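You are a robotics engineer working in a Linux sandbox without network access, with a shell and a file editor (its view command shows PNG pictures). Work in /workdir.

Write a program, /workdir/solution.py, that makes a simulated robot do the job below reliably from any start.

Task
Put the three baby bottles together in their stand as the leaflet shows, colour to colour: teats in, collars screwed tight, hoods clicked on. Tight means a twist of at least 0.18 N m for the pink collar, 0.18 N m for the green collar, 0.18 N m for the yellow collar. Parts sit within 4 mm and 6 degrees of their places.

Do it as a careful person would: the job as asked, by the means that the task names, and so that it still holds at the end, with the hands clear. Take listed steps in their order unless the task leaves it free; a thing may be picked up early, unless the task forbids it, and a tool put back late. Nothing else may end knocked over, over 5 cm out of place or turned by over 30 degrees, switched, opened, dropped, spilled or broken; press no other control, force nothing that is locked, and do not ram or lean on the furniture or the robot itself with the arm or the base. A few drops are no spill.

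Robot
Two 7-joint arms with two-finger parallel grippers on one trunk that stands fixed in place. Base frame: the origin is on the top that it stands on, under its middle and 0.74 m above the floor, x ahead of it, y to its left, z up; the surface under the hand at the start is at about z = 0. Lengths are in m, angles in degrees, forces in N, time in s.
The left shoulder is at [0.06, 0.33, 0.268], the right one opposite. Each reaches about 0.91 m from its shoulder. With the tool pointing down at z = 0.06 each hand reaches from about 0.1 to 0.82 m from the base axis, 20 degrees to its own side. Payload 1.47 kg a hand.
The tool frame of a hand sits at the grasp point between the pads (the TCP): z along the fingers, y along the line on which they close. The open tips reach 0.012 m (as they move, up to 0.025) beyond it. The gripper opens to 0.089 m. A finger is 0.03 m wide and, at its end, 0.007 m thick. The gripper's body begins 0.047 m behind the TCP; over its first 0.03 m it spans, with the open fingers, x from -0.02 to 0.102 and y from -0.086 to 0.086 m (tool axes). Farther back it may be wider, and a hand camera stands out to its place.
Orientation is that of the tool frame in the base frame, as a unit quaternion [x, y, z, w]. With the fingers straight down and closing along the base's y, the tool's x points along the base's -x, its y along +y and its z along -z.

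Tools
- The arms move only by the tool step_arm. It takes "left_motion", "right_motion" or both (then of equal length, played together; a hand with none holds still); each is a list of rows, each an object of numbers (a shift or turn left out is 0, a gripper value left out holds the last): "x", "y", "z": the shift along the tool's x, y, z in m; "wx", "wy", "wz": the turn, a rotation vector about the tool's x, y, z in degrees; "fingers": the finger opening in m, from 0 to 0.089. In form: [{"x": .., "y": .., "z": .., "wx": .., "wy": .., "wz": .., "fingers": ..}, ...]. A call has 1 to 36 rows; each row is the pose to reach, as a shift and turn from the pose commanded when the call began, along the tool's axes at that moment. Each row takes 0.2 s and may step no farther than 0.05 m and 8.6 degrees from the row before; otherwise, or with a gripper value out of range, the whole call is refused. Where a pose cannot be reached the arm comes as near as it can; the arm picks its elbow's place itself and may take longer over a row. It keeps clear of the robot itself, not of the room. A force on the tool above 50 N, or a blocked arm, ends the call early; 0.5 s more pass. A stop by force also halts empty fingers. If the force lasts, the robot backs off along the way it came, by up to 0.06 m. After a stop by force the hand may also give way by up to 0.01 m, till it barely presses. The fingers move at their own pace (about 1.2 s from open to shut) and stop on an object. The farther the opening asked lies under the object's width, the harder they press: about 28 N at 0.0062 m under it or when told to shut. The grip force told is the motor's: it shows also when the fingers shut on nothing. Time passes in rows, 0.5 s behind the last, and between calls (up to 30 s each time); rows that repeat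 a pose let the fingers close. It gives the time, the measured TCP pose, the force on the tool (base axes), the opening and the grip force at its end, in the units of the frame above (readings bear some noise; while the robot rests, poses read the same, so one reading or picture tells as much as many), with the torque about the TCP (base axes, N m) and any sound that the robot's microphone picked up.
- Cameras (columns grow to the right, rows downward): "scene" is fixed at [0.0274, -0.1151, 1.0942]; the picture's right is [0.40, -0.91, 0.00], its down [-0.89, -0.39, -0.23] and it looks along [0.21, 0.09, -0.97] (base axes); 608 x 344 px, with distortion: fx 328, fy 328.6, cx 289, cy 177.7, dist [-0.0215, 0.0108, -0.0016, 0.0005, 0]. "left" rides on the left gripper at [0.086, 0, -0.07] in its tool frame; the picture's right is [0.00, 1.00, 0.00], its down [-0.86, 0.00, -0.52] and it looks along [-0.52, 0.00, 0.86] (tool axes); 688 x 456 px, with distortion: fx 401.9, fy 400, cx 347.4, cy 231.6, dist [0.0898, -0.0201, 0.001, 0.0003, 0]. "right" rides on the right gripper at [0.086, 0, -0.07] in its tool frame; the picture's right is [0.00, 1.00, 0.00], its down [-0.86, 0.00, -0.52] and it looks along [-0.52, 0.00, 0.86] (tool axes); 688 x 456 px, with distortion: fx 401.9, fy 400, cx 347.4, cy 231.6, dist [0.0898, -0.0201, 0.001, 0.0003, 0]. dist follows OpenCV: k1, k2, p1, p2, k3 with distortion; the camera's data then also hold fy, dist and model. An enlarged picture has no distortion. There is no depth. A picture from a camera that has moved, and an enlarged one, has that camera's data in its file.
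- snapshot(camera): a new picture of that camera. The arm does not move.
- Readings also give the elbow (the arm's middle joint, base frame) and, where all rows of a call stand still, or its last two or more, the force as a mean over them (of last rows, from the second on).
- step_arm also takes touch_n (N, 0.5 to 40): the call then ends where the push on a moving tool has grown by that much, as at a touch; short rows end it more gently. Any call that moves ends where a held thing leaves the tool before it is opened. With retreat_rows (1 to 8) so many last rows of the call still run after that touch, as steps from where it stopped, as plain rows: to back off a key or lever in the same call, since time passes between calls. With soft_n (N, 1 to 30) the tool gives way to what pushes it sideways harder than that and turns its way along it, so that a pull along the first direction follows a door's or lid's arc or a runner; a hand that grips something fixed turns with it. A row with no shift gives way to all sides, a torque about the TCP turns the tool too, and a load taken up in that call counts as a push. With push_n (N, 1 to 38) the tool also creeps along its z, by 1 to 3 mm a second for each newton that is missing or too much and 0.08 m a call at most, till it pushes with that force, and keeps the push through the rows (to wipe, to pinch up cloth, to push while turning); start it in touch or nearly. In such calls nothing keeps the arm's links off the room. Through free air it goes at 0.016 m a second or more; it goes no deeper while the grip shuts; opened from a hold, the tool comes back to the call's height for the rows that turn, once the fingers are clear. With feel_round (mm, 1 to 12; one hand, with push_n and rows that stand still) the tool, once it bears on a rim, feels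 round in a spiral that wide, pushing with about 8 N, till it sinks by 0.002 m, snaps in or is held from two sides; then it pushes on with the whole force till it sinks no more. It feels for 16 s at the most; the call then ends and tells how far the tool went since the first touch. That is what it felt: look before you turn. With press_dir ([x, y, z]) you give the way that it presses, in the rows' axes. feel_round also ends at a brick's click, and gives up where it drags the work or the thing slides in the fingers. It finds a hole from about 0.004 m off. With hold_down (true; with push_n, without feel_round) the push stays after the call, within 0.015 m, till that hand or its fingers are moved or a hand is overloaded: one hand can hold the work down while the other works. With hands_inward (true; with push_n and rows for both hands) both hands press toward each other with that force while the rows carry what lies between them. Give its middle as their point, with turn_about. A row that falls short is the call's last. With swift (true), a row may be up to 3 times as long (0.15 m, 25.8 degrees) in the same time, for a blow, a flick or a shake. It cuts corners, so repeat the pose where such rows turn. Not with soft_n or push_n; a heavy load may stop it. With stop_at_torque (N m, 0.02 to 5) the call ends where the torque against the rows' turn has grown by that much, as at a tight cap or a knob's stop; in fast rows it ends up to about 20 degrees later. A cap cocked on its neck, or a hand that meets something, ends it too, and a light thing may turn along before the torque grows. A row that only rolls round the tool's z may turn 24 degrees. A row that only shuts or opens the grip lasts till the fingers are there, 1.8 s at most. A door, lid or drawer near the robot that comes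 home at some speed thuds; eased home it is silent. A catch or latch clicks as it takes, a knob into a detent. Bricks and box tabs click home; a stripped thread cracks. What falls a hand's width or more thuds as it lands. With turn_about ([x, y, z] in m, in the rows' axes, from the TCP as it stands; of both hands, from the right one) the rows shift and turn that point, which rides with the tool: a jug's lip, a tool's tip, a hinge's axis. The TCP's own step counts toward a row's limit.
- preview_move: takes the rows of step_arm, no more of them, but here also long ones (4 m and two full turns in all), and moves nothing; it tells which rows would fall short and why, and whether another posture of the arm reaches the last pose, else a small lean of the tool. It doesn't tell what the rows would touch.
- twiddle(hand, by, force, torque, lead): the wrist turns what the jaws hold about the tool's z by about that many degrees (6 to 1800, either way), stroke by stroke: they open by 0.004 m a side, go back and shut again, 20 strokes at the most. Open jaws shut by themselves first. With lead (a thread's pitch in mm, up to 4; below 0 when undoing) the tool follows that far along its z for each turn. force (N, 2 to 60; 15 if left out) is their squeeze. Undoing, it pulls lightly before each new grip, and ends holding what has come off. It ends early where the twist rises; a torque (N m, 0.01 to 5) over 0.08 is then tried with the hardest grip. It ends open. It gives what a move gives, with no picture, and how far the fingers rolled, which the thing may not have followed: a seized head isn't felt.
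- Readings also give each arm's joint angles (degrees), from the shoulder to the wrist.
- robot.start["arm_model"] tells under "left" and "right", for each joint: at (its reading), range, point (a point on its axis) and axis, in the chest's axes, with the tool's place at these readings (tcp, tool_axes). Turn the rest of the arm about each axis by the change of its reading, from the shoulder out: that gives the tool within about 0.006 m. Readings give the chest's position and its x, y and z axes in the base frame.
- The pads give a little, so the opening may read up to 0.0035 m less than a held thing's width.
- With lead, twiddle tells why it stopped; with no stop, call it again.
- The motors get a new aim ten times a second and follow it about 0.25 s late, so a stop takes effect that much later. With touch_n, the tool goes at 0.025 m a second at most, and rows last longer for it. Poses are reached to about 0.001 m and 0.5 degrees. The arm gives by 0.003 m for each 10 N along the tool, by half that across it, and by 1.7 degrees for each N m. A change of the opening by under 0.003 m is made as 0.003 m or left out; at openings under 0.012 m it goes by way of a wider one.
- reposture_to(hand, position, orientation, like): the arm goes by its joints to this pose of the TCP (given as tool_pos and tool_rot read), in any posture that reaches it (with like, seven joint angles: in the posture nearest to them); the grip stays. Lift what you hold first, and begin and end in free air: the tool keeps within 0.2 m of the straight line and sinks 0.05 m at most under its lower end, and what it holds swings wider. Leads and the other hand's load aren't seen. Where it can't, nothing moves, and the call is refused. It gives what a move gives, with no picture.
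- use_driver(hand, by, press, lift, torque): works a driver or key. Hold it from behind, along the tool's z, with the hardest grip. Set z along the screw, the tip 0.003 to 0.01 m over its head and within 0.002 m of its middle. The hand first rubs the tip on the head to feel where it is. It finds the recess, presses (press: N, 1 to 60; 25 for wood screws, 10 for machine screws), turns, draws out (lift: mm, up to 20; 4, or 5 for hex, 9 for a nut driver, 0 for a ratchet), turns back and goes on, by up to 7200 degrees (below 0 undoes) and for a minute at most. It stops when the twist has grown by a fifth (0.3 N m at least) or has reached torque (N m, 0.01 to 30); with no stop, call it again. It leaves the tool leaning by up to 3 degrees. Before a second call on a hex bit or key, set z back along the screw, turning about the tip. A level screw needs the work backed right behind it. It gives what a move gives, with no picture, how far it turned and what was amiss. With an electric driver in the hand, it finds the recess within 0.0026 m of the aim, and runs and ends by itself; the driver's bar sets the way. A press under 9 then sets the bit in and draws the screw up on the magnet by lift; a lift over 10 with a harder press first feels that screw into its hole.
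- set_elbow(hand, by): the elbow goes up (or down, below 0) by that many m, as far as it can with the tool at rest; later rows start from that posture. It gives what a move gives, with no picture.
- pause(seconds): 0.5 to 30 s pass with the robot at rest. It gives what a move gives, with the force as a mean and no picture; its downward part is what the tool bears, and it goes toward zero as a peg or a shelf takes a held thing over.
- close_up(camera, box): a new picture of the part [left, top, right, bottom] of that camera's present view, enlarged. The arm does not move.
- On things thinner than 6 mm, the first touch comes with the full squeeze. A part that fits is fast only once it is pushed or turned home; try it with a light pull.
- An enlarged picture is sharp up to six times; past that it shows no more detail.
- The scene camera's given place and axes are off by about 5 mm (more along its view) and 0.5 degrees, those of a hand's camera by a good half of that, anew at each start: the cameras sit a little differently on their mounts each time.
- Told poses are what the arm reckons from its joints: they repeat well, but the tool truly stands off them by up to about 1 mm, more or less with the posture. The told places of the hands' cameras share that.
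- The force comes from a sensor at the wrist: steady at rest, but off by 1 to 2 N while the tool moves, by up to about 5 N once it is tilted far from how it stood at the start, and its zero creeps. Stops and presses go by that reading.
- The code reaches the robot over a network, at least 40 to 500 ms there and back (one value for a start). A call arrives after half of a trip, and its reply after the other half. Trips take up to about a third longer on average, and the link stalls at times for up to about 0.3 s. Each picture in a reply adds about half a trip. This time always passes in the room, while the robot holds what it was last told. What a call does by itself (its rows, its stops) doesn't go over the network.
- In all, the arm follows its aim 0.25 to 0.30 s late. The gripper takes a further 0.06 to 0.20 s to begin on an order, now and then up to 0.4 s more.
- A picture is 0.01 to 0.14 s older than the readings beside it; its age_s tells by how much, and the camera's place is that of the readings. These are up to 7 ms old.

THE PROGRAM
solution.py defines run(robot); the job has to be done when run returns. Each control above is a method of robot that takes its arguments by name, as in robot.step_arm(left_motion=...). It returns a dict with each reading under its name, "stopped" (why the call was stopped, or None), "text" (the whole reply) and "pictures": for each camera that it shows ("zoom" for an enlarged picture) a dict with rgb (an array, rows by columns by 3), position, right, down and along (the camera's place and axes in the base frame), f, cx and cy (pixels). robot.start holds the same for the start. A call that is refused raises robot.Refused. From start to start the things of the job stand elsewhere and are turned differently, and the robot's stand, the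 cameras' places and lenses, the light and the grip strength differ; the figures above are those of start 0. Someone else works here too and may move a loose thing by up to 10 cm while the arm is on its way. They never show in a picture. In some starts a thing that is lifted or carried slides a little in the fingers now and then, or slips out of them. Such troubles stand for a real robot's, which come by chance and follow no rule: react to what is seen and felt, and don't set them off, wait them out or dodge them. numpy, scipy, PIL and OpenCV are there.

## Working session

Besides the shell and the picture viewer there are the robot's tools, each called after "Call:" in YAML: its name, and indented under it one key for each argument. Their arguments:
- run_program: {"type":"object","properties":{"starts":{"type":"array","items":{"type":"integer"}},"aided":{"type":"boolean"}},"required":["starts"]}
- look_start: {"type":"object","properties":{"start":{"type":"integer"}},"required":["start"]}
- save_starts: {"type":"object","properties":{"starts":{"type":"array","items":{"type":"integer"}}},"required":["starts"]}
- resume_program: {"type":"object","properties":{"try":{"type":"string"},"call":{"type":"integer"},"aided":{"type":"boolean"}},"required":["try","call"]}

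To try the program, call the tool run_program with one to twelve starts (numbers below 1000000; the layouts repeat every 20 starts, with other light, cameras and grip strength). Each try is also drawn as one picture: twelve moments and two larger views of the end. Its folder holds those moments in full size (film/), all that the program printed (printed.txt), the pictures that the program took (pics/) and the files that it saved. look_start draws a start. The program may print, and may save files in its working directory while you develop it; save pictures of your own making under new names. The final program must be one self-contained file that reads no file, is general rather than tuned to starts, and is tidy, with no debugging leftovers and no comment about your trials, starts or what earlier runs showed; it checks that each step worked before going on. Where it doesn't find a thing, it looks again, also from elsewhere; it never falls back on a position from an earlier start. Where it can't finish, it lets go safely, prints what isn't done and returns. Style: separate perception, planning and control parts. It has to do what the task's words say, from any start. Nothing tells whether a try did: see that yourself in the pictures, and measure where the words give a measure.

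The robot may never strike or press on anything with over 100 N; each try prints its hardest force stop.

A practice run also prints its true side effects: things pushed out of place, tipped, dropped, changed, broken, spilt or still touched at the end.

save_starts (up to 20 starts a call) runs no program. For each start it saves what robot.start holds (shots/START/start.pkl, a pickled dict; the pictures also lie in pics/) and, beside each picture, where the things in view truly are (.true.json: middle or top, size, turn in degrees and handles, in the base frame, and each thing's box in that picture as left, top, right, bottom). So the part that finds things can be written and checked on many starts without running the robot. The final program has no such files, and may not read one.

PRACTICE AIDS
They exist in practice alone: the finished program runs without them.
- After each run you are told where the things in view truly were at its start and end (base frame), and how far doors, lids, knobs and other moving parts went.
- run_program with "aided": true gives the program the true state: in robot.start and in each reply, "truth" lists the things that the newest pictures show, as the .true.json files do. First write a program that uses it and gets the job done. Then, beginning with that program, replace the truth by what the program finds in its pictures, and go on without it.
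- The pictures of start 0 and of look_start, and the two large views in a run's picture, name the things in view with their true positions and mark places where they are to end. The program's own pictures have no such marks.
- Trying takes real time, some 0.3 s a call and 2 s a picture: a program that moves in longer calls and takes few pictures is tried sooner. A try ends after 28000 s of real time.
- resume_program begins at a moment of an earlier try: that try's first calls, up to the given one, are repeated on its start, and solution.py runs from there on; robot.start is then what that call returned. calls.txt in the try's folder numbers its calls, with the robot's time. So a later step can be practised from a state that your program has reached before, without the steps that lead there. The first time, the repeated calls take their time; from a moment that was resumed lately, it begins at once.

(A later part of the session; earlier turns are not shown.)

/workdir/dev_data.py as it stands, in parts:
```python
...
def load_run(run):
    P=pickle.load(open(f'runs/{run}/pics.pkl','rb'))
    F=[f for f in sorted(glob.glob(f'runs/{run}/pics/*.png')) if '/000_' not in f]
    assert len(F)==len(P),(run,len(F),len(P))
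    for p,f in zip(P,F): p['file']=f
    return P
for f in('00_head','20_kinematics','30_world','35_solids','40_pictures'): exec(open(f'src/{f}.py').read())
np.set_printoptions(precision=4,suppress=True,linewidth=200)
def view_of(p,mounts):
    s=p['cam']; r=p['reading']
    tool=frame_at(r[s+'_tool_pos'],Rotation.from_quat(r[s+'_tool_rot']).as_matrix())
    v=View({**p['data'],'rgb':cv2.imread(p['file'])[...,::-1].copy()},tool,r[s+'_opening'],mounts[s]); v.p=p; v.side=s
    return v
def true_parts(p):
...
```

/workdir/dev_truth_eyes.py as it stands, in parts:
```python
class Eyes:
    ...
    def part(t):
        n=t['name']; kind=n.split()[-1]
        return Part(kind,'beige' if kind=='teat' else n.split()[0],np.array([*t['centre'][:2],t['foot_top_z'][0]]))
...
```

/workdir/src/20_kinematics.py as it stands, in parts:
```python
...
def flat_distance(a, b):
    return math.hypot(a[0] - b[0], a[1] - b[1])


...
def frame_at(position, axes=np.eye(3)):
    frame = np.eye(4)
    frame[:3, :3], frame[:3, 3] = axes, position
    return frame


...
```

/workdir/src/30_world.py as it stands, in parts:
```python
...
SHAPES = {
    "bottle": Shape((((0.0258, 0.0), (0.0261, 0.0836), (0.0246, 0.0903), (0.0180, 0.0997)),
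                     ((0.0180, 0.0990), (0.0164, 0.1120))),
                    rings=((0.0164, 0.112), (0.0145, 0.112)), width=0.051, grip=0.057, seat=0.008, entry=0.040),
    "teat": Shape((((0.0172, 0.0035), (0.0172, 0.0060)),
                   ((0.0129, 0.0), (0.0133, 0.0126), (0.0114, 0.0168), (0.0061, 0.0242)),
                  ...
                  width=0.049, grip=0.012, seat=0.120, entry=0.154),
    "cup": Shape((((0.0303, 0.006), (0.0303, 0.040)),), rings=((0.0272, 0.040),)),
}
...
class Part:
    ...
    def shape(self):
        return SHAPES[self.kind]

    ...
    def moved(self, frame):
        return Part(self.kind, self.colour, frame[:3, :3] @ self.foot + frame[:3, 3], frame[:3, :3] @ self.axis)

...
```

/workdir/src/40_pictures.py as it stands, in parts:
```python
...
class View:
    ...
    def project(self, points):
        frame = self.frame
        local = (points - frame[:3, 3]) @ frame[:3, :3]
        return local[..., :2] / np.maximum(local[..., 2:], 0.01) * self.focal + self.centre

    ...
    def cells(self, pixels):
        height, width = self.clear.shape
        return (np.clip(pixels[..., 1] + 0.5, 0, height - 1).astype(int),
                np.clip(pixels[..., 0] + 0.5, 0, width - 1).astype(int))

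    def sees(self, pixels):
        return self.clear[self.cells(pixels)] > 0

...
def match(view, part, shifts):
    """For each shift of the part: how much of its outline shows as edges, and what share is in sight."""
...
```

View /workdir/tmp/m.png

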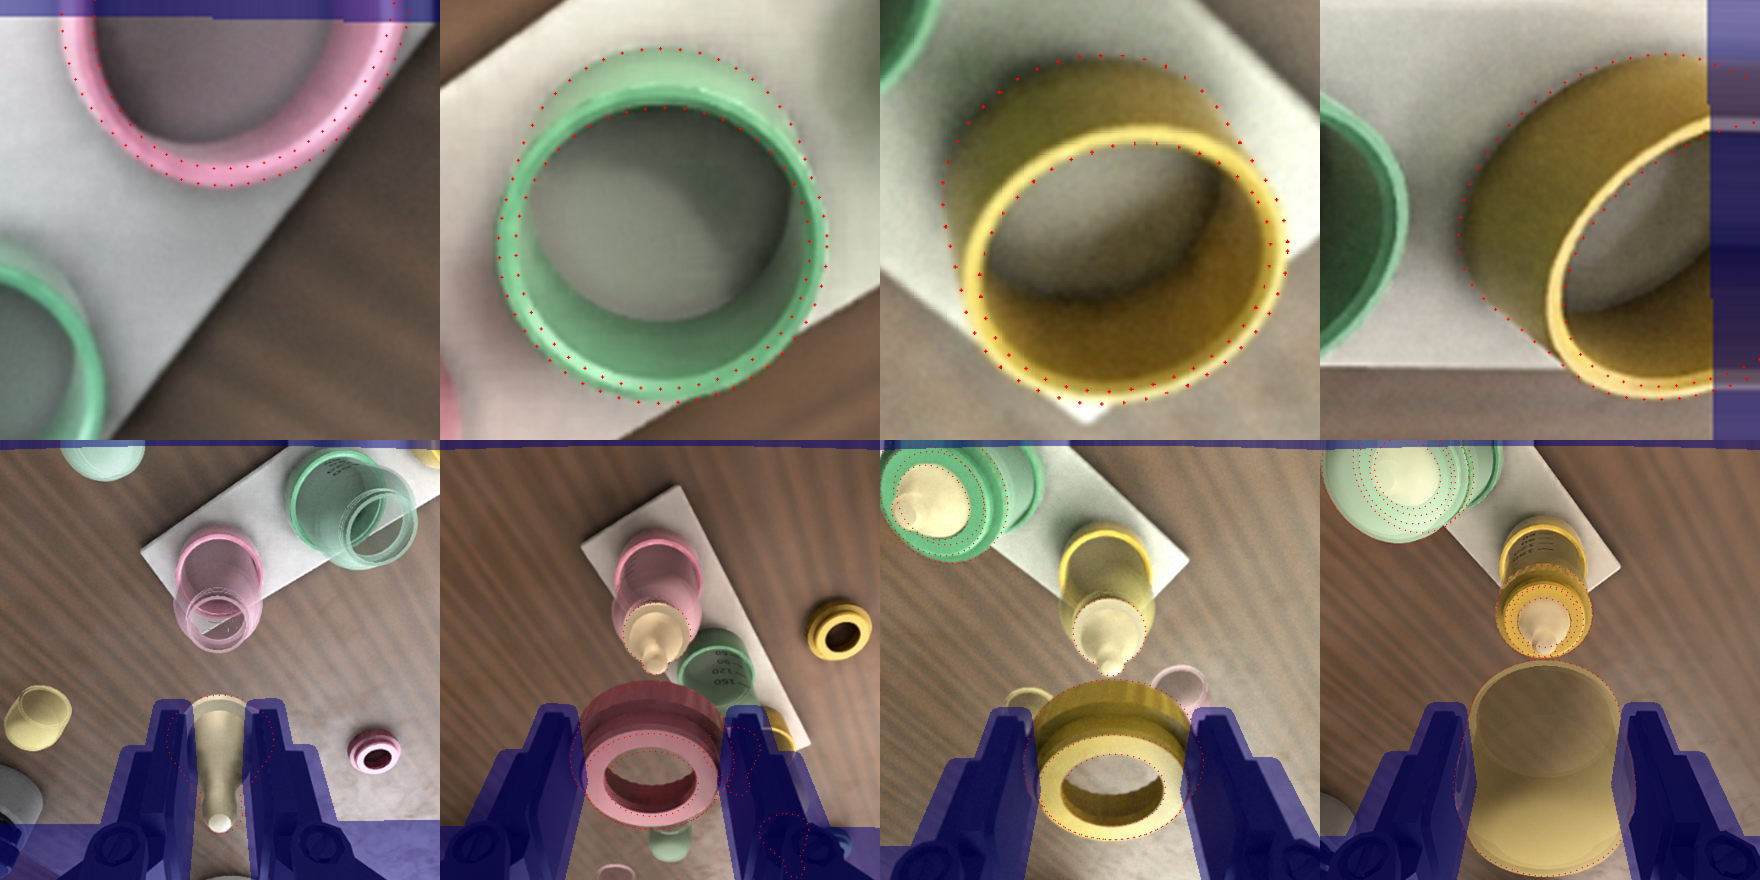

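```bash
cd /workdir; sed -i 's/"cup": Shape((((0.0303, 0.006), (0.0303, 0.040)),)/"cup": Shape((((0.0302, 0.006), (0.0302, 0.0395)),)/' src/30_world.py
cat > src/42_search.py <<'E'

# ----------------------------------------------------------------------------
# Perception: searching the table
# ----------------------------------------------------------------------------

TILE = 16


def table_grid(x_range, y_range, cell):
    x, y = np.meshgrid(np.arange(*x_range, cell), np.arange(*y_range, cell), indexing="ij")
    return np.stack([x, y, np.zeros_like(x)], 2)


def match_grid(view, part, grid):
    """`match` for the part shifted to each point of a grid, as a score and the weight that it deserves."""
    score, seen = np.zeros((2, *grid.shape[:2]), np.float32)
    for i, j in itertools.product(range(0, grid.shape[0], TILE), range(0, grid.shape[1], TILE)):
        tile = np.s_[i:i + TILE, j:j + TILE]
        if view.sees(view.project(grid[tile][::5, ::5] + part.middle)).any():
            middle = grid[tile].mean((0, 1))
            found = match(view, part.moved(frame_at(middle)), grid[tile].reshape(-1, 3) - middle)
            score[tile], seen[tile] = np.reshape(found, (2, *grid[tile].shape[:2]))
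    return score, np.clip((seen - 0.35) / 0.5, 0.0, 1.0)


def pooled_match(views, part, grid, slack):
    """The mean score over the views; each view may be off by `slack` cells."""
    total, weight = np.zeros((2, *grid.shape[:2]), np.float32)
    for view in views:
        score, seen = match_grid(view, part, grid)
        total += seen * cv2.dilate(score * (seen > 0), np.ones((2 * slack + 1, 2 * slack + 1), np.uint8))
        weight += seen
    return cv2.GaussianBlur(total / (weight + 0.3), (0, 0), 0.5 + slack / 2)


def peaks(scores, grid, least, count):
    """The highest separate peaks as (score, point)."""
    highest = (scores >= cv2.dilate(scores, np.ones((11, 11), np.uint8))) & (scores > least)
    return sorted(zip(scores[highest].tolist(), grid[highest]), key=lambda peak: -peak[0])[:count]

E
sed -i "s/'40_pictures')/'40_pictures','42_search')/" dev_data.py
cat > t_tmp.py <<'E'
from dev_data import *
import time,sys
G=table_grid((-.05,.85),(-.8,.8),.0025)
for r in sys.argv[1:]:
    P=load_run(r); M={s:np.zeros(6) for s in('left','right')}; V=[view_of(p,M) for p in P[:8]]
    T={tuple(q.foot.round(3)):q for v in V for q in true_parts(v.p)}.values(); t=time.time(); out=[]
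    for kind in SHAPES:
        pk=peaks(pooled_match(V,Part(kind,'',np.zeros(3)),G,2),G,.1,7); s=kind+':'
        for sc,x in pk:
            q=min(T,key=lambda q:flat_distance(q.foot,x)); d=flat_distance(q.foot,x)
            s+=' %.2f'%sc+('*' if q.kind==kind and d<.008 else q.kind[:2] if d<.04 else '(%.2f,%.2f)'%tuple(x[:2]))
        out.append(s)
    print(r,'%.0fs'%(time.time()-t)); print('   '+'\n   '.join(out))
E
python3 t_tmp.py 024_start0 024_start1 029_start2 029_start5 > tmp/a.txt & python3 t_tmp.py 029_start8 029_start9 026_start7 026_start11 > tmp/b.txt; wait; cat tmp/a.txt tmp/b.txt
```

```text
024_start0 14s
   bottle: 0.77* 0.76* 0.75* 0.47cu 0.47cu 0.46cu 0.46cu
   teat: 0.86* 0.85* 0.81* 0.75co 0.73co 0.71co 0.55ho
   collar: 0.86* 0.85* 0.80* 0.56ho 0.54cu 0.53cu 0.51cu
   hood: 0.84* 0.80* 0.79* 0.77cu 0.73cu 0.71cu 0.64co
   cup: 0.84* 0.84* 0.84* 0.47bo 0.43co 0.42ho 0.41co
024_start1 14s
   bottle: 0.76* 0.75* 0.73* 0.58co 0.49cu 0.47(0.50,-0.55) 0.44cu
   teat: 0.85* 0.85* 0.84* 0.72co 0.68co 0.62co 0.62(0.66,-0.34)
   collar: 0.85* 0.74* 0.71* 0.53ho 0.53cu 0.52cu 0.50ho
   hood: 0.81* 0.80* 0.80* 0.72cu 0.71cu 0.69cu 0.65co
   cup: 0.84* 0.83* 0.82* 0.52bo 0.48co 0.43ho 0.43bo
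029_start2 14s
   bottle: 0.77* 0.75* 0.65* 0.44cu 0.44(0.16,0.03) 0.43(0.14,-0.04) 0.38cu
   teat: 0.87* 0.85* 0.84* 0.78co 0.77co 0.75co 0.59(0.70,0.31)
   collar: 0.87* 0.85* 0.84* 0.52cu 0.52cu 0.51cu 0.50ho
   hood: 0.84* 0.81* 0.79* 0.78cu 0.71cu 0.70cu 0.66co
   cup: 0.84* 0.83* 0.83* 0.49co 0.45ho 0.45co 0.42bo
029_start5 13s
   bottle: 0.70* 0.68* 0.64* 0.49co 0.48cu 0.48cu 0.39cu
   teat: 0.81* 0.81* 0.80* 0.75co 0.72co 0.69co 0.62(0.71,-0.03)
   collar: 0.84* 0.83* 0.82* 0.49cu 0.46cu 0.45ho 0.45cu
   hood: 0.80* 0.76* 0.75* 0.68cu 0.67cu 0.67cu 0.66bo
   cup: 0.82* 0.82* 0.78* 0.48bo 0.48ho 0.44ho 0.42ho
029_start8 14s
   bottle: 0.78* 0.76* 0.74* 0.50(0.44,-0.50) 0.49cu 0.47cu 0.42cu
   teat: 0.86* 0.86* 0.83* 0.74co 0.71co 0.70co 0.59(0.69,-0.27)
   collar: 0.87* 0.84* 0.78* 0.52cu 0.49ho 0.49cu 0.48bo
   hood: 0.81* 0.78cu 0.77* 0.74* 0.74cu 0.73cu 0.68bo
   cup: 0.85* 0.84* 0.83* 0.52bo 0.45co 0.42bo 0.41co
029_start9 13s
   bottle: 0.76* 0.76* 0.72* 0.58co 0.52cu 0.47cu 0.43cu
   teat: 0.86* 0.85* 0.78* 0.73co 0.72co 0.67co 0.56(0.68,-0.22)
   collar: 0.84* 0.81* 0.78* 0.51cu 0.49ho 0.49cu 0.46cu
   hood: 0.84* 0.81* 0.81* 0.74cu 0.74cu 0.72cu 0.66co
   cup: 0.87* 0.83* 0.82* 0.44co 0.44ho 0.40ho 0.39co
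026_start7 13s
   bottle: 0.80* 0.69* 0.66* 0.54co 0.47cu 0.42(0.65,0.01) 0.41(0.29,-0.04)
   teat: 0.86* 0.86* 0.82* 0.81co 0.79co 0.68(0.71,0.01) 0.68co
   collar: 0.88* 0.86* 0.83* 0.53ho 0.53cu 0.53cu 0.51ho
   hood: 0.84* 0.81* 0.80* 0.77co 0.76cu 0.71cu 0.66bo
   cup: 0.85* 0.85* 0.83* 0.60bo 0.55bo 0.50co 0.44bo
026_start11 14s
   bottle: 0.79* 0.78* 0.73* 0.55co 0.46cu 0.44cu 0.44co
   teat: 0.84* 0.84* 0.84* 0.79co 0.75co 0.73co 0.55(0.70,-0.21)
   collar: 0.85* 0.84* 0.78* 0.55ho 0.51ho 0.51cu 0.49bo
   hood: 0.77cu 0.76* 0.76cu 0.76* 0.73* 0.72cu 0.71bo
   cup: 0.84* 0.80* 0.77* 0.59bo 0.49co 0.44bo 0.44co
```

```bash
cd /workdir; ls; wc -l src/*.py dev_*.py; cat build.sh; cat src/00_head.py src/20_kinematics.py src/30_world.py
```

```text
__pycache__
build.sh
dev_data.py
dev_tail.py
dev_truth_eyes.py
devlib.py
exp_preview.py
exp_why.py
mk.sh
pics
runs
shots
solution.py
src
start0
t2.py
t_plan.py
t_route.py
t_shape.py
t_tmp.py
tmp
tools_ortho.py
tools_view.py
   12 src/00_head.py
  165 src/20_kinematics.py
   99 src/30_world.py
   90 src/35_solids.py
  184 src/40_pictures.py
   40 src/42_search.py
  325 src/50_planning.py
  240 src/60_control.py
  238 src/70_task.py
   33 dev_data.py
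   52 dev_tail.py
   44 dev_truth_eyes.py
 1522 total
#!/bin/bash
# build.sh truth|dev|final
cd /workdir
case $1 in
 truth) cat src/00*.py src/20*.py src/3*.py dev_truth_eyes.py src/50*.py src/60*.py src/70*.py dev_tail.py > solution.py;;
 dev) cat src/*.py dev_tail.py > solution.py;;
 final) cat src/*.py > solution.py;;
esac
python3 -m py_compile solution.py
"""Puts three baby bottles together in their stand: bottles, teats, collars, hoods."""

import functools
import itertools
import math
from dataclasses import dataclass, field

import cv2
import numpy as np
from scipy.sparse.csgraph import dijkstra
from scipy.spatial.transform import Rotation

# ----------------------------------------------------------------------------
# Geometry and kinematics
# ----------------------------------------------------------------------------

UP = np.array([0.0, 0.0, 1.0])


def unit(v):
    return v / np.maximum(np.linalg.norm(v, axis=-1, keepdims=True), 1e-12)


def wrap(degrees):
    return (degrees + 180.0) % 360.0 - 180.0


def heading(degrees):
    return np.array([math.cos(math.radians(degrees)), math.sin(math.radians(degrees)), 0.0])


def bearing(v):
    return math.degrees(math.atan2(v[1], v[0]))


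def at_height(p, z):
    return np.array([p[0], p[1], z])


def flat_distance(a, b):
    return math.hypot(a[0] - b[0], a[1] - b[1])


def turns(axis, radians):
    """Rotation matrices about one axis, one for each angle."""
    k = np.array([[0, -axis[2], axis[1]], [axis[2], 0, -axis[0]], [-axis[1], axis[0], 0]])
    a = np.asarray(radians, float)[..., None, None]
    return np.eye(3) + np.sin(a) * k + (1 - np.cos(a)) * (k @ k)


def rotation(vector):
    return Rotation.from_rotvec(vector).as_matrix()


def rotation_vector(matrix):
    return Rotation.from_matrix(matrix).as_rotvec()


def frame_at(position, axes=np.eye(3)):
    frame = np.eye(4)
    frame[:3, :3], frame[:3, 3] = axes, position
    return frame


def axes_along(z):
    """Some right-handed axes whose third is `z`."""
    x = unit(np.cross((0.0, 1.0, 0.0) if abs(z[1]) < 0.9 else (1.0, 0.0, 0.0), z))
    return np.stack([x, np.cross(z, x), z], 1)


def tool_axes(yaw, tilt=0.0):
    """Fingers down, camera looking toward `yaw`; `tilt` swings the fingers that way too."""
    return turns(UP, math.radians(yaw)) @ turns((0, 1, 0), math.radians(180.0 - tilt))


def yaw_of(axes):
    return bearing(axes[:, 1]) - 90.0


def tip_reach(opening):
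    """How far the finger tips reach beyond the TCP; they move on an arc."""
    return math.sqrt(0.055 ** 2 - (opening / 2 - 0.009) ** 2) - 0.030


class Kinematics:
    """One arm: ball shoulder, elbow, and a wrist whose last axis is set off to one side."""

    def __init__(self, model, chest):
        self.low, self.high = np.array(model["range"], float).T
        self.points = np.array(model["point"], float) + chest
        self.axes = unit(np.array(model["axis"], float))
        self.tool = np.eye(4)
        self.tool[:3, :3] = Rotation.from_matrix(np.array(model["tool_axes"]).T).as_matrix()
        self.tool[:3, 3] = np.array(model["tcp"]) + chest
        straight = self.links(-np.array(model["at"]))[0]
        self.points = np.einsum("jab,jb->ja", straight[:7, :3, :3], self.points) + straight[:7, :3, 3]
        self.axes = np.einsum("jab,jb->ja", straight[:7, :3, :3], self.axes)
        self.tool = straight[7]
        self.shoulder, self.elbow, self.wrist = self.points[1], self.points[3], self.points[5]

    def links(self, joints):
        """For each posture, the motions of the seven links from the straight arm, then the tool's frame."""
        angles = np.radians(np.atleast_2d(joints))
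        frames = np.empty((len(angles), 8, 4, 4))
        frame, step = np.eye(4), np.tile(np.eye(4), (len(angles), 1, 1))
        for j in range(7):
            step[:, :3, :3] = turns(self.axes[j], angles[:, j])
            step[:, :3, 3] = self.points[j] - step[:, :3, :3] @ self.points[j]
            frame = frames[:, j] = frame @ step
        frames[:, 7] = frame @ self.tool
        return frames

    def pose(self, joints):
        frame = self.links(joints)[0, 7]
        return frame[:3, 3], frame[:3, :3]

    def solve(self, position, axes, step=3.0):
        """All postures for a tool pose; the last joint is sampled, starting where the arm lies in one plane."""
        in_plane = (bearing(position - self.shoulder) + 180.0 - yaw_of(axes)) * np.sign(self.axes[6, 2])
        q7 = np.radians(wrap(in_plane + np.arange(0.0, 360.0, step)))
        last = axes @ self.tool[:3, :3].T
        link6 = last @ turns(self.axes[6], -q7)
        wrist = position + last @ (self.points[6] - self.tool[:3, 3]) + link6 @ (self.wrist - self.points[6])
        span = wrist - self.shoulder
        upper, fore = self.elbow - self.shoulder, self.wrist - self.elbow
        a, b = upper @ fore, upper @ np.cross(self.axes[3], fore)
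        cosine = ((span ** 2).sum(1) - upper @ upper - fore @ fore) / 2 / math.hypot(a, b)
        q4 = math.atan2(b, a) + np.arccos(np.clip(cosine, -1, 1))
        bend = turns(self.axes[3], q4)
        line0, line = unit(upper + bend @ fore), unit(span)
        forearm0 = bend @ self.axes[4]
        along = (forearm0 * line0).sum(1, keepdims=True)
        across0 = forearm0 - along * line0
        axis6 = link6 @ self.axes[5]
        lean = (axis6 * line).sum(1, keepdims=True)
        e1 = unit(axis6 - lean * line)
        swivel = -along * lean / np.maximum(np.linalg.norm(across0, axis=1, keepdims=True)
                                            * np.sqrt(np.maximum(1 - lean ** 2, 0)), 1e-9)
        valid = (np.abs(cosine) < 1) & (np.abs(swivel[:, 0]) < 1)
        frame0 = np.stack([line0, unit(across0), np.cross(line0, unit(across0))], 2)
        signs = np.sign(self.axes[[0, 2, 4], 2])
        found = []
        for side in (1, -1):
            across = swivel * e1 + side * np.sqrt(np.maximum(1 - swivel ** 2, 0)) * np.cross(line, e1)
            link3 = np.stack([line, across, np.cross(line, across)], 2) @ frame0.transpose(0, 2, 1)
            rest = (link3 @ bend).transpose(0, 2, 1) @ link6
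            q5 = np.arctan2(-rest[:, 0, 1], rest[:, 1, 1]) * signs[2]
            q6 = np.arctan2(-rest[:, 2, 0], rest[:, 2, 2])
            for flip in (1, -1):
                q1 = np.arctan2(flip * link3[:, 1, 2], flip * link3[:, 0, 2]) * signs[0]
                q2 = flip * np.arccos(np.clip(link3[:, 2, 2], -1, 1))
                q3 = np.arctan2(flip * link3[:, 2, 1], -flip * link3[:, 2, 0]) * signs[1]
                found.append(np.degrees(np.stack([q1, q2, q3, q4, q5, q6, q7], 1))[valid])
        found = np.concatenate(found)
        return found[self.room(found) > 1.0]

    def room(self, joints):
        """Degrees left to the nearest joint limit."""
        return np.minimum(joints - self.low, self.high - joints).min(-1)

    def follow(self, joints, position, axes):
        """The posture for a nearby tool pose with the least joint motion, or None."""
        joints = np.array(joints, float)
        for _ in range(12):
            frames = self.links(joints)[0]
            tcp = frames[7, :3, 3]
            error = np.r_[position - tcp, 0.3 * rotation_vector(axes @ frames[7, :3, :3].T)]
            if np.linalg.norm(error) < 3e-4:
                return joints if self.room(joints) > 0.5 else None
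            joint_axes = np.einsum("jab,jb->ja", frames[:7, :3, :3], self.axes)
            points = np.einsum("jab,jb->ja", frames[:7, :3, :3], self.points) + frames[:7, :3, 3]
            jacobian = np.r_[np.cross(joint_axes, tcp - points).T, 0.3 * joint_axes.T]
            change = np.degrees(jacobian.T @ np.linalg.solve(jacobian @ jacobian.T + 1e-5 * np.eye(6), error))
            joints += change * min(1.0, 20.0 / np.abs(change).max())
        return None



# ----------------------------------------------------------------------------
# The things of the job
# ----------------------------------------------------------------------------

COLOURS = ("pink", "green", "yellow")
ORDER = ("bottle", "teat", "collar", "hood")


@dataclass(frozen=True)
class Shape:
    """A turned part. Heights count from its foot, but `seat` and `entry` from the table."""
    pieces: tuple          # convex pieces, each a row of (radius, height)
    rings: tuple = ()      # circles (radius, height) that show inside its outline from above
    width: float = 0.0     # between the pads
    grip: float = 0.0      # how low the pads reach
    squeeze: float = 0.0   # the opening asked for to hold it
    seat: float = 0.0      # its foot when it has been set in its place
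    entry: float = 0.0     # its foot when it first meets what is there

    @property
    def radius(self):
        return max(r for piece in self.pieces for r, _ in piece)

    @property
    def height(self):
        return max(h for piece in self.pieces for _, h in piece)


SHAPES = {
    "bottle": Shape((((0.0258, 0.0), (0.0261, 0.0836), (0.0246, 0.0903), (0.0180, 0.0997)),
                     ((0.0180, 0.0990), (0.0164, 0.1120))),
                    rings=((0.0164, 0.112), (0.0145, 0.112)), width=0.051, grip=0.057, seat=0.008, entry=0.040),
    "teat": Shape((((0.0172, 0.0035), (0.0172, 0.0060)),
                   ((0.0129, 0.0), (0.0133, 0.0126), (0.0114, 0.0168), (0.0061, 0.0242)),
                   ((0.0055, 0.0250), (0.0058, 0.0345), (0.0037, 0.0371))),
                  width=0.022, grip=0.008, squeeze=0.017, seat=0.116, entry=0.120),
    "collar": Shape((((0.0254, 0.0), (0.0254, 0.0094)), ((0.0210, 0.0094), (0.0208, 0.0160), (0.0200, 0.0168))),
                    rings=((0.0137, 0.0168), (0.0200, 0.0168)), width=0.050, grip=0.002, seat=0.113, entry=0.154),
    "hood": Shape((((0.0248, 0.0), (0.0243, 0.0295), (0.0200, 0.0395), (0.0136, 0.0442)),),
                  width=0.049, grip=0.012, seat=0.120, entry=0.154),
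    "cup": Shape((((0.0302, 0.006), (0.0302, 0.0395)),), rings=((0.0272, 0.040),)),
}
CUP_SPACING = 0.090
PLATE = np.array([0.270, 0.084, 0.006])
LEAFLET = np.array([0.420, 0.193, 0.265])
THREAD_PITCH = 0.003
SCREWED_DOWN = 0.1085
TWIST_NEEDED = 0.18


@dataclass(eq=False)
class Part:
    kind: str
    colour: str
    foot: np.ndarray
    axis: np.ndarray = field(default_factory=UP.copy)

    @property
    def shape(self):
        return SHAPES[self.kind]

    @property
    def middle(self):
        return self.foot + self.axis * self.shape.height / 2

    @property
    def upright(self):
        return self.axis[2] > 0.95

    def moved(self, frame):
        return Part(self.kind, self.colour, frame[:3, :3] @ self.foot + frame[:3, 3], frame[:3, :3] @ self.axis)

    def __str__(self):
        return "teat" if self.kind == "teat" else f"{self.colour} {self.kind}"


@dataclass
class World:
    """What is known of the table."""
    cups: dict = field(default_factory=dict)
    stacks: dict = field(default_factory=lambda: {colour: [] for colour in COLOURS})
    loose: list = field(default_factory=list)
    leaflet: np.ndarray = None    # a frame in the middle of its front foot, x pointing behind it

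    def parts(self):
        return [*self.cups.values(), *itertools.chain(*self.stacks.values()), *self.loose]

    def stand(self):
        """A frame in the middle of the stand, x along its row of cups."""
        feet = np.array([cup.foot for cup in self.cups.values()])
        row = max((a - b for a in feet for b in feet), key=np.linalg.norm)
        return frame_at(feet.mean(0), turns(UP, math.radians(bearing(row))))

    def seat(self, kind, colour):
        """Where the foot of that part belongs."""
        below = self.stacks[colour][-1] if self.stacks[colour] else self.cups[colour]
        return at_height(below.foot, SHAPES[kind].seat)
```

```bash
cd /workdir; cat src/35_solids.py src/40_pictures.py src/42_search.py
```

```text
# ----------------------------------------------------------------------------
# Solids that stand for the robot and the things
# ----------------------------------------------------------------------------


@dataclass
class Solid:
    """A box, or a cylinder about its z, with edges rounded off by `skin`."""
    frame: np.ndarray
    half: tuple
    skin: float = 0.0
    cylinder: bool = False

    @staticmethod
    def box(x, y, z):
        low, high = np.array([x, y, z]).T
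        return Solid(frame_at((low + high) / 2), np.abs(high - low) / 2)

    @staticmethod
    def rod(a, b, radius):
        a, b = np.array(a, float), np.array(b, float)
        return Solid(frame_at((a + b) / 2, axes_along(unit(b - a))), (0, 0, np.linalg.norm(b - a) / 2), radius)

    @staticmethod
    def around(part):
        solids = []
        for piece in part.shape.pieces:
            radii, heights = np.array(piece).T
            middle = part.foot + part.axis * (heights.max() + heights.min()) / 2
            half = (radii.max(), radii.max(), np.ptp(heights) / 2)
            solids.append(Solid(frame_at(middle, axes_along(part.axis)), half, cylinder=True))
        return solids

    def moved(self, frame):
        return Solid(frame @ self.frame, self.half, self.skin, self.cylinder)

    def distance(self, points):
        local = np.abs((points - self.frame[:3, 3]) @ self.frame[:3, :3])
        if self.cylinder:
            local[..., 0], local[..., 1] = np.hypot(local[..., 0], local[..., 1]), 0.0
        outside = local - self.half
        return np.linalg.norm(np.maximum(outside, 0), axis=-1) + np.minimum(outside.max(-1), 0) - self.skin

    def balls(self):
        """Rows of (x, y, z, radius) that stand for this solid when it moves."""
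        if self.cylinder:
            r, _, h = self.half
            points = np.array([r * heading(a) + z * UP for a in range(0, 360, 30) for z in (-h, 0, h)])
        else:
            spacing = max(0.016, self.skin / 2)
            grid = [np.linspace(-h, h, math.ceil(2 * h / spacing) + 1) for h in self.half]
            points = np.array(list(itertools.product(*grid)))
            points = points[(np.abs(points) >= np.array(self.half) - 1e-9).sum(1) >= 2]
        return np.c_[points @ self.frame[:3, :3].T + self.frame[:3, 3], np.full(len(points), self.skin)]


def hand_solids(opening):
    """Fingers, gripper, camera and last link, in the tool frame."""
    tip, pad = tip_reach(opening), opening / 2
    solids = [Solid.box((-0.020, 0.020), (-0.052, 0.052), (-0.077, -0.047)),
              Solid.box((-0.038, 0.038), (-0.050, 0.050), (-0.150, -0.077)),
              Solid.box((-0.058, -0.038), (-0.020, 0.020), (-0.117, -0.080)),
              Solid.box((0.075, 0.105), (-0.013, 0.013), (-0.098, -0.064)),
              Solid.rod((0.085, 0, -0.088), (0.033, 0, -0.122), 0.008),
              Solid.rod((0, -0.01, -0.170), (0, 0.02, -0.170), 0.038),
              Solid.rod((0, 0, -0.170), (0, 0, -0.255), 0.043)]
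    for s in (1, -1):
        solids += [Solid.box((-0.015, 0.015), (s * pad, s * (pad + 0.007)), (tip - 0.012, tip)),
                   Solid.box((-0.015, 0.015), (s * pad, s * (pad + 0.013)), (tip - 0.070, tip - 0.012)),
                   Solid.box((-0.012, 0.012), (s * 0.05, s * (0.054 + 0.38 * opening)), (-0.090, -0.047))]
    return solids


@functools.lru_cache(maxsize=None)
def hand_balls(opening):
    return np.concatenate([solid.balls() for solid in hand_solids(opening)])


@functools.lru_cache(maxsize=None)
def link_solids(arm):
    """Pairs of (link, solid on the straight arm) from the shoulder to the wrist."""
    y = np.array([0.0, 1.0, 0.0])
    return [(0, Solid.rod(arm.shoulder - 0.05 * y, arm.shoulder + 0.05 * y, 0.055)),
            (2, Solid.rod(arm.shoulder + 0.05 * UP, arm.points[2], 0.070)),
            (3, Solid.rod(arm.elbow - 0.055 * y, arm.elbow + 0.055 * y, 0.055)),
            (3, Solid.rod(at_height(arm.wrist, arm.elbow[2] + 0.05), arm.wrist - 0.08 * UP, 0.062)),
            (4, Solid.rod(arm.wrist - 0.045 * y, arm.wrist + 0.045 * y, 0.048)),
            (5, Solid.rod(arm.wrist, at_height(arm.points[6], arm.wrist[2]), 0.046))]


# ----------------------------------------------------------------------------
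# Perception: pictures and the outlines of parts in them
# ----------------------------------------------------------------------------

DIRECTIONS = 12
OPPONENT = np.array([[0.3, 0.5, 0.2], [1.2, -1.2, 0.0], [0.5, 0.5, -1.0]], np.float32)
CIRCLE = np.array([heading(a) for a in np.arange(0.0, 360.0, 5.0)])


class View:
    """A picture of a hand camera, freed of distortion. `mount` corrects the camera's told place."""

    def __init__(self, picture, tool, opening, mount):
        self.tool, self.mount = tool, mount
        self.told = frame_at(picture["position"], np.array([picture[k] for k in ("right", "down", "along")]).T)
        self.focal = np.array([picture["f"], picture.get("fy", picture["f"])])
        self.centre = np.array([picture["cx"], picture["cy"]])
        lens = np.array([[self.focal[0], 0, self.centre[0]], [0, self.focal[1], self.centre[1]], [0, 0, 1]])
        rgb = np.asarray(picture["rgb"], np.uint8)
        maps = cv2.initUndistortRectifyMap(lens, np.array(picture.get("dist", np.zeros(5)), float), None, lens,
                                           rgb.shape[1::-1], cv2.CV_32FC1)
        self.rgb = cv2.remap(rgb, *maps, cv2.INTER_CUBIC, borderMode=cv2.BORDER_REPLICATE)
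        self.clear = cv2.remap(np.ones(rgb.shape[:2], np.uint8), *maps, cv2.INTER_NEAREST)
        self.clear[:3] = self.clear[-3:] = self.clear[:, :3] = self.clear[:, -3:] = 0
        for corners in finger_corners(opening):
            self.cover(corners @ tool[:3, :3].T + tool[:3, 3], 8)

    @property
    def frame(self):
        return self.told @ frame_at(self.mount[:3], rotation(self.mount[3:]))

    def project(self, points):
        frame = self.frame
        local = (points - frame[:3, 3]) @ frame[:3, :3]
        return local[..., :2] / np.maximum(local[..., 2:], 0.01) * self.focal + self.centre

    def pixel_size(self, point):
        return max((point - self.told[:3, 3]) @ self.told[:3, 2], 0.05) / self.focal[0]

    def cover(self, points, margin):
        """Marks what lies behind a convex body as out of sight."""
        hull = cv2.convexHull(np.clip(self.project(points), -5000, 5000).astype(np.int32))
        cv2.fillConvexPoly(self.clear, hull, 0)
        cv2.polylines(self.clear, [hull], True, 0, 2 * margin)

    def cells(self, pixels):
        height, width = self.clear.shape
        return (np.clip(pixels[..., 1] + 0.5, 0, height - 1).astype(int),
                np.clip(pixels[..., 0] + 0.5, 0, width - 1).astype(int))

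    def sees(self, pixels):
        return self.clear[self.cells(pixels)] > 0

    def channels(self):
        """Brightness and two colour differences, in parts of the brightness around."""
        channels = self.rgb.astype(np.float32) @ OPPONENT.T
        around = cv2.blur(cv2.blur(channels[..., 0], (41, 41)), (41, 41)) + 40.0
        channels[..., 0] = cv2.GaussianBlur(channels[..., 0], (0, 0), 0.8)
        channels[..., 1:] = cv2.GaussianBlur(channels[..., 1:], (0, 0), 1.2)
        return channels / around[..., None]

    def edges(self):
        """For each direction and pixel, how clearly an edge across that direction lies there or next to it."""
        gx, gy = (cv2.Sobel(self.channels, cv2.CV_32F, *order, scale=1 / 8) for order in ((1, 0), (0, 1)))
        xx, yy, xy = (gx * gx).sum(2), (gy * gy).sum(2), (gx * gy).sum(2)
        maps = []
        for angle in np.arange(DIRECTIONS) * 2 * math.pi / DIRECTIONS:
            aligned = np.maximum((xx - yy) * math.cos(angle) + 2 * xy * math.sin(angle), 0) / (xx + yy + 1e-9)
            power = (xx + yy) * aligned ** 2
            maps.append(cv2.dilate(255 * aligned ** 2 * power / (power + 0.025 ** 2), None).astype(np.uint8))
        return np.array(maps)


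def finger_corners(opening):
    """Corners of convex bodies, in the tool frame, that hide as much from the camera as the fingers do."""
    tip, pad = tip_reach(opening), opening / 2
    bodies = (((-0.015, 0.015), (pad, pad + 0.007), (tip - 0.07, tip)),
              ((-0.015, 0.015), (pad, pad + 0.013), (tip - 0.07, tip - 0.020)),
              ((-0.013, 0.013), (pad, pad + 0.05), (tip - 0.07, tip - 0.042)))
    return [np.array(list(itertools.product(*body))) * (1, s, 1) for body in bodies for s in (1, -1)]


def circles(part, profile):
    """Points on the circles (radius, height) about a part's axis."""
    radii, heights = np.array(profile).T[:, :, None, None]
    return (part.foot + heights * part.axis + radii * (CIRCLE @ axes_along(part.axis).T)).reshape(-1, 3)


def outline(view, part, spacing):
    """Points on the edges that a part shows, so many pixels apart, and their normals in the picture."""
    shape, pieces = part.shape, len(part.shape.pieces)
    facing = [[ring] for ring in shape.rings if unit(view.told[:3, 3] - part.foot - ring[1] * part.axis) @ part.axis > 0.3]
    loops, borders = [], []
    for profile in (*shape.pieces, *facing):
        points = circles(part, profile)
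        pixels = view.project(points)
        hull = cv2.convexHull(pixels.astype(np.float32), returnPoints=False)[:, 0]
        hull = np.r_[hull, hull[0]]
        sides = np.diff(pixels[hull], axis=0)
        normals = unit(sides[:, ::-1] * (1, -1))
        run = np.r_[0.0, np.cumsum(np.linalg.norm(sides, axis=1))]
        at = np.interp(np.arange(0.0, min(run[-1], 3000.0), spacing), run, np.arange(len(run)))
        k = np.minimum(at.astype(int), len(sides) - 1)
        loops.append((points[hull[k]] + (at - k)[:, None] * (points[hull[k + 1]] - points[hull[k]]), normals[k]))
        borders.append((normals, (normals * pixels[hull[:-1]]).sum(1)))
    for k, (points, normals) in enumerate(loops[:pieces]):
        pixels, free = view.project(points), np.ones(len(points), bool)
        for others, offsets in borders[:k] + borders[k + 1:pieces]:
            free &= (pixels @ others.T - offsets).max(1) > 0.0
        loops[k] = points[free], normals[free]
    return tuple(np.concatenate(column) for column in zip(*loops))


def match(view, part, shifts):
    """For each shift of the part: how much of its outline shows as edges, and what share is in sight."""
    points, normals = outline(view, part, max(4.0, part.shape.radius / view.pixel_size(part.middle) / 5.0))
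    direction = np.round(np.arctan2(normals[:, 1], normals[:, 0]) / math.pi * DIRECTIONS).astype(int) % DIRECTIONS
    rows, columns = view.cells(view.project(shifts[:, None] + points))
    seen = view.clear[rows, columns]
    count = seen.sum(1)
    return (view.edges[direction, rows, columns] * seen).sum(1) / 255.0 / np.maximum(count, 1), count / len(points)


def nearest_edges(view, part, reach):
    """Points of the outline, their normals, how many pixels farther out an edge lies, and its weight."""
    points, normals = outline(view, part, 3.0)
    pixels = view.project(points)
    seen = view.sees(pixels - reach * normals) & view.sees(pixels + reach * normals)
    points, normals, pixels = points[seen], normals[seen], pixels[seen]
    if not len(points):
        return points, normals, np.zeros(0), np.zeros(0)
    steps = np.arange(-reach - 1.0, reach + 1.1, 0.5)
    probes = (pixels[:, None] + steps[:, None] * normals[:, None]).astype(np.float32)
    profiles = cv2.remap(view.channels, probes, None, cv2.INTER_CUBIC)
    strength = np.linalg.norm(profiles[:, 2:] - profiles[:, :-2], axis=2)
    before, here, after = strength[:, :-2], strength[:, 1:-1], strength[:, 2:]
    peaks = np.where((here >= before) & (here > after), here, 0.0)
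    rows, k = np.arange(len(points)), (peaks * np.exp(-(steps[2:-2] / reach) ** 2)).argmax(1)
    bend = np.minimum(before - 2 * here + after, -1e-6)[rows, k]
    offsets = steps[2:-2][k] + 0.25 * np.clip((before - after)[rows, k] / bend, -1, 1)
    return points, normals, offsets, peaks[rows, k] ** 2 / (peaks[rows, k] ** 2 + 0.02 ** 2)


ON_TABLE = np.array([0.01, 0.01, 1e-6, 1e-6, 1e-6, 1e-6])
MOUNT_PLAY = np.array([0.002, 0.002, 0.005, 0.005, 0.005, 0.005])


def fit(views, parts, play=ON_TABLE, axes=np.eye(3), mount=None, reaches=(5.0, 4.0, 3.0, 3.0, 2.0)):
    """Moves the parts, and the camera's mount if given, till the outlines lie on the pictures' edges.

    `play` tells how far a part may shift along and turn about `axes`.
    """
    prior = np.concatenate([play] * len(parts) + [MOUNT_PLAY]) ** -2.0
    moved = np.zeros(len(prior))
    if mount is not None:
        moved[-6:] = mount
    for reach in reaches:
        normal, pull = np.diag(prior), -prior * moved
        for view, (k, part) in itertools.product(views, enumerate(parts)):
            if not view.sees(view.project(circles(part, [(part.shape.radius, 0.0)]))).any():
                continue
            points, normals, offsets, weights = nearest_edges(view, part, reach)
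            frame = view.frame
            local = (points - frame[:3, 3]) @ frame[:3, :3]
            slope = normals * view.focal / local[:, 2:]
            slope = np.c_[slope, -(slope * local[:, :2]).sum(1) / local[:, 2]]
            shift = slope @ frame[:3, :3].T
            rows = np.c_[shift @ axes, np.cross(points - part.middle, shift) @ axes,
                         np.c_[slope, np.cross(local, slope)] * -float(view.mount is mount)]
            weights = 0.25 * weights / (1.0 + (offsets / (0.3 * reach)) ** 2)
            index = np.r_[6 * k:6 * k + 6, -6:0]
            normal[np.ix_(index, index)] += rows.T @ (weights[:, None] * rows)
            pull[index] += rows.T @ (weights * offsets)
        step = np.linalg.solve(normal, pull)
        moved += step
        for part, twist in zip(parts, step.reshape(-1, 2, 3) @ axes.T):
            middle, part.axis = part.middle + twist[0], rotation(twist[1]) @ part.axis
            part.foot = middle - part.axis * part.shape.height / 2
        if mount is not None:
            mount += step[-6:]


# ----------------------------------------------------------------------------
# Perception: searching the table
# ----------------------------------------------------------------------------

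TILE = 16


def table_grid(x_range, y_range, cell):
    x, y = np.meshgrid(np.arange(*x_range, cell), np.arange(*y_range, cell), indexing="ij")
    return np.stack([x, y, np.zeros_like(x)], 2)


def match_grid(view, part, grid):
    """`match` for the part shifted to each point of a grid, as a score and the weight that it deserves."""
    score, seen = np.zeros((2, *grid.shape[:2]), np.float32)
    for i, j in itertools.product(range(0, grid.shape[0], TILE), range(0, grid.shape[1], TILE)):
        tile = np.s_[i:i + TILE, j:j + TILE]
        if view.sees(view.project(grid[tile][::5, ::5] + part.middle)).any():
            middle = grid[tile].mean((0, 1))
            found = match(view, part.moved(frame_at(middle)), grid[tile].reshape(-1, 3) - middle)
            score[tile], seen[tile] = np.reshape(found, (2, *grid[tile].shape[:2]))
    return score, np.clip((seen - 0.35) / 0.5, 0.0, 1.0)


def pooled_match(views, part, grid, slack):
    """The mean score over the views; each view may be off by `slack` cells."""
    total, weight = np.zeros((2, *grid.shape[:2]), np.float32)
    for view in views:
        score, seen = match_grid(view, part, grid)
        total += seen * cv2.dilate(score * (seen > 0), np.ones((2 * slack + 1, 2 * slack + 1), np.uint8))
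        weight += seen
    return cv2.GaussianBlur(total / (weight + 0.3), (0, 0), 0.5 + slack / 2)


def peaks(scores, grid, least, count):
    """The highest separate peaks as (score, point)."""
    highest = (scores >= cv2.dilate(scores, np.ones((11, 11), np.uint8))) & (scores > least)
    return sorted(zip(scores[highest].tolist(), grid[highest]), key=lambda peak: -peak[0])[:count]
```

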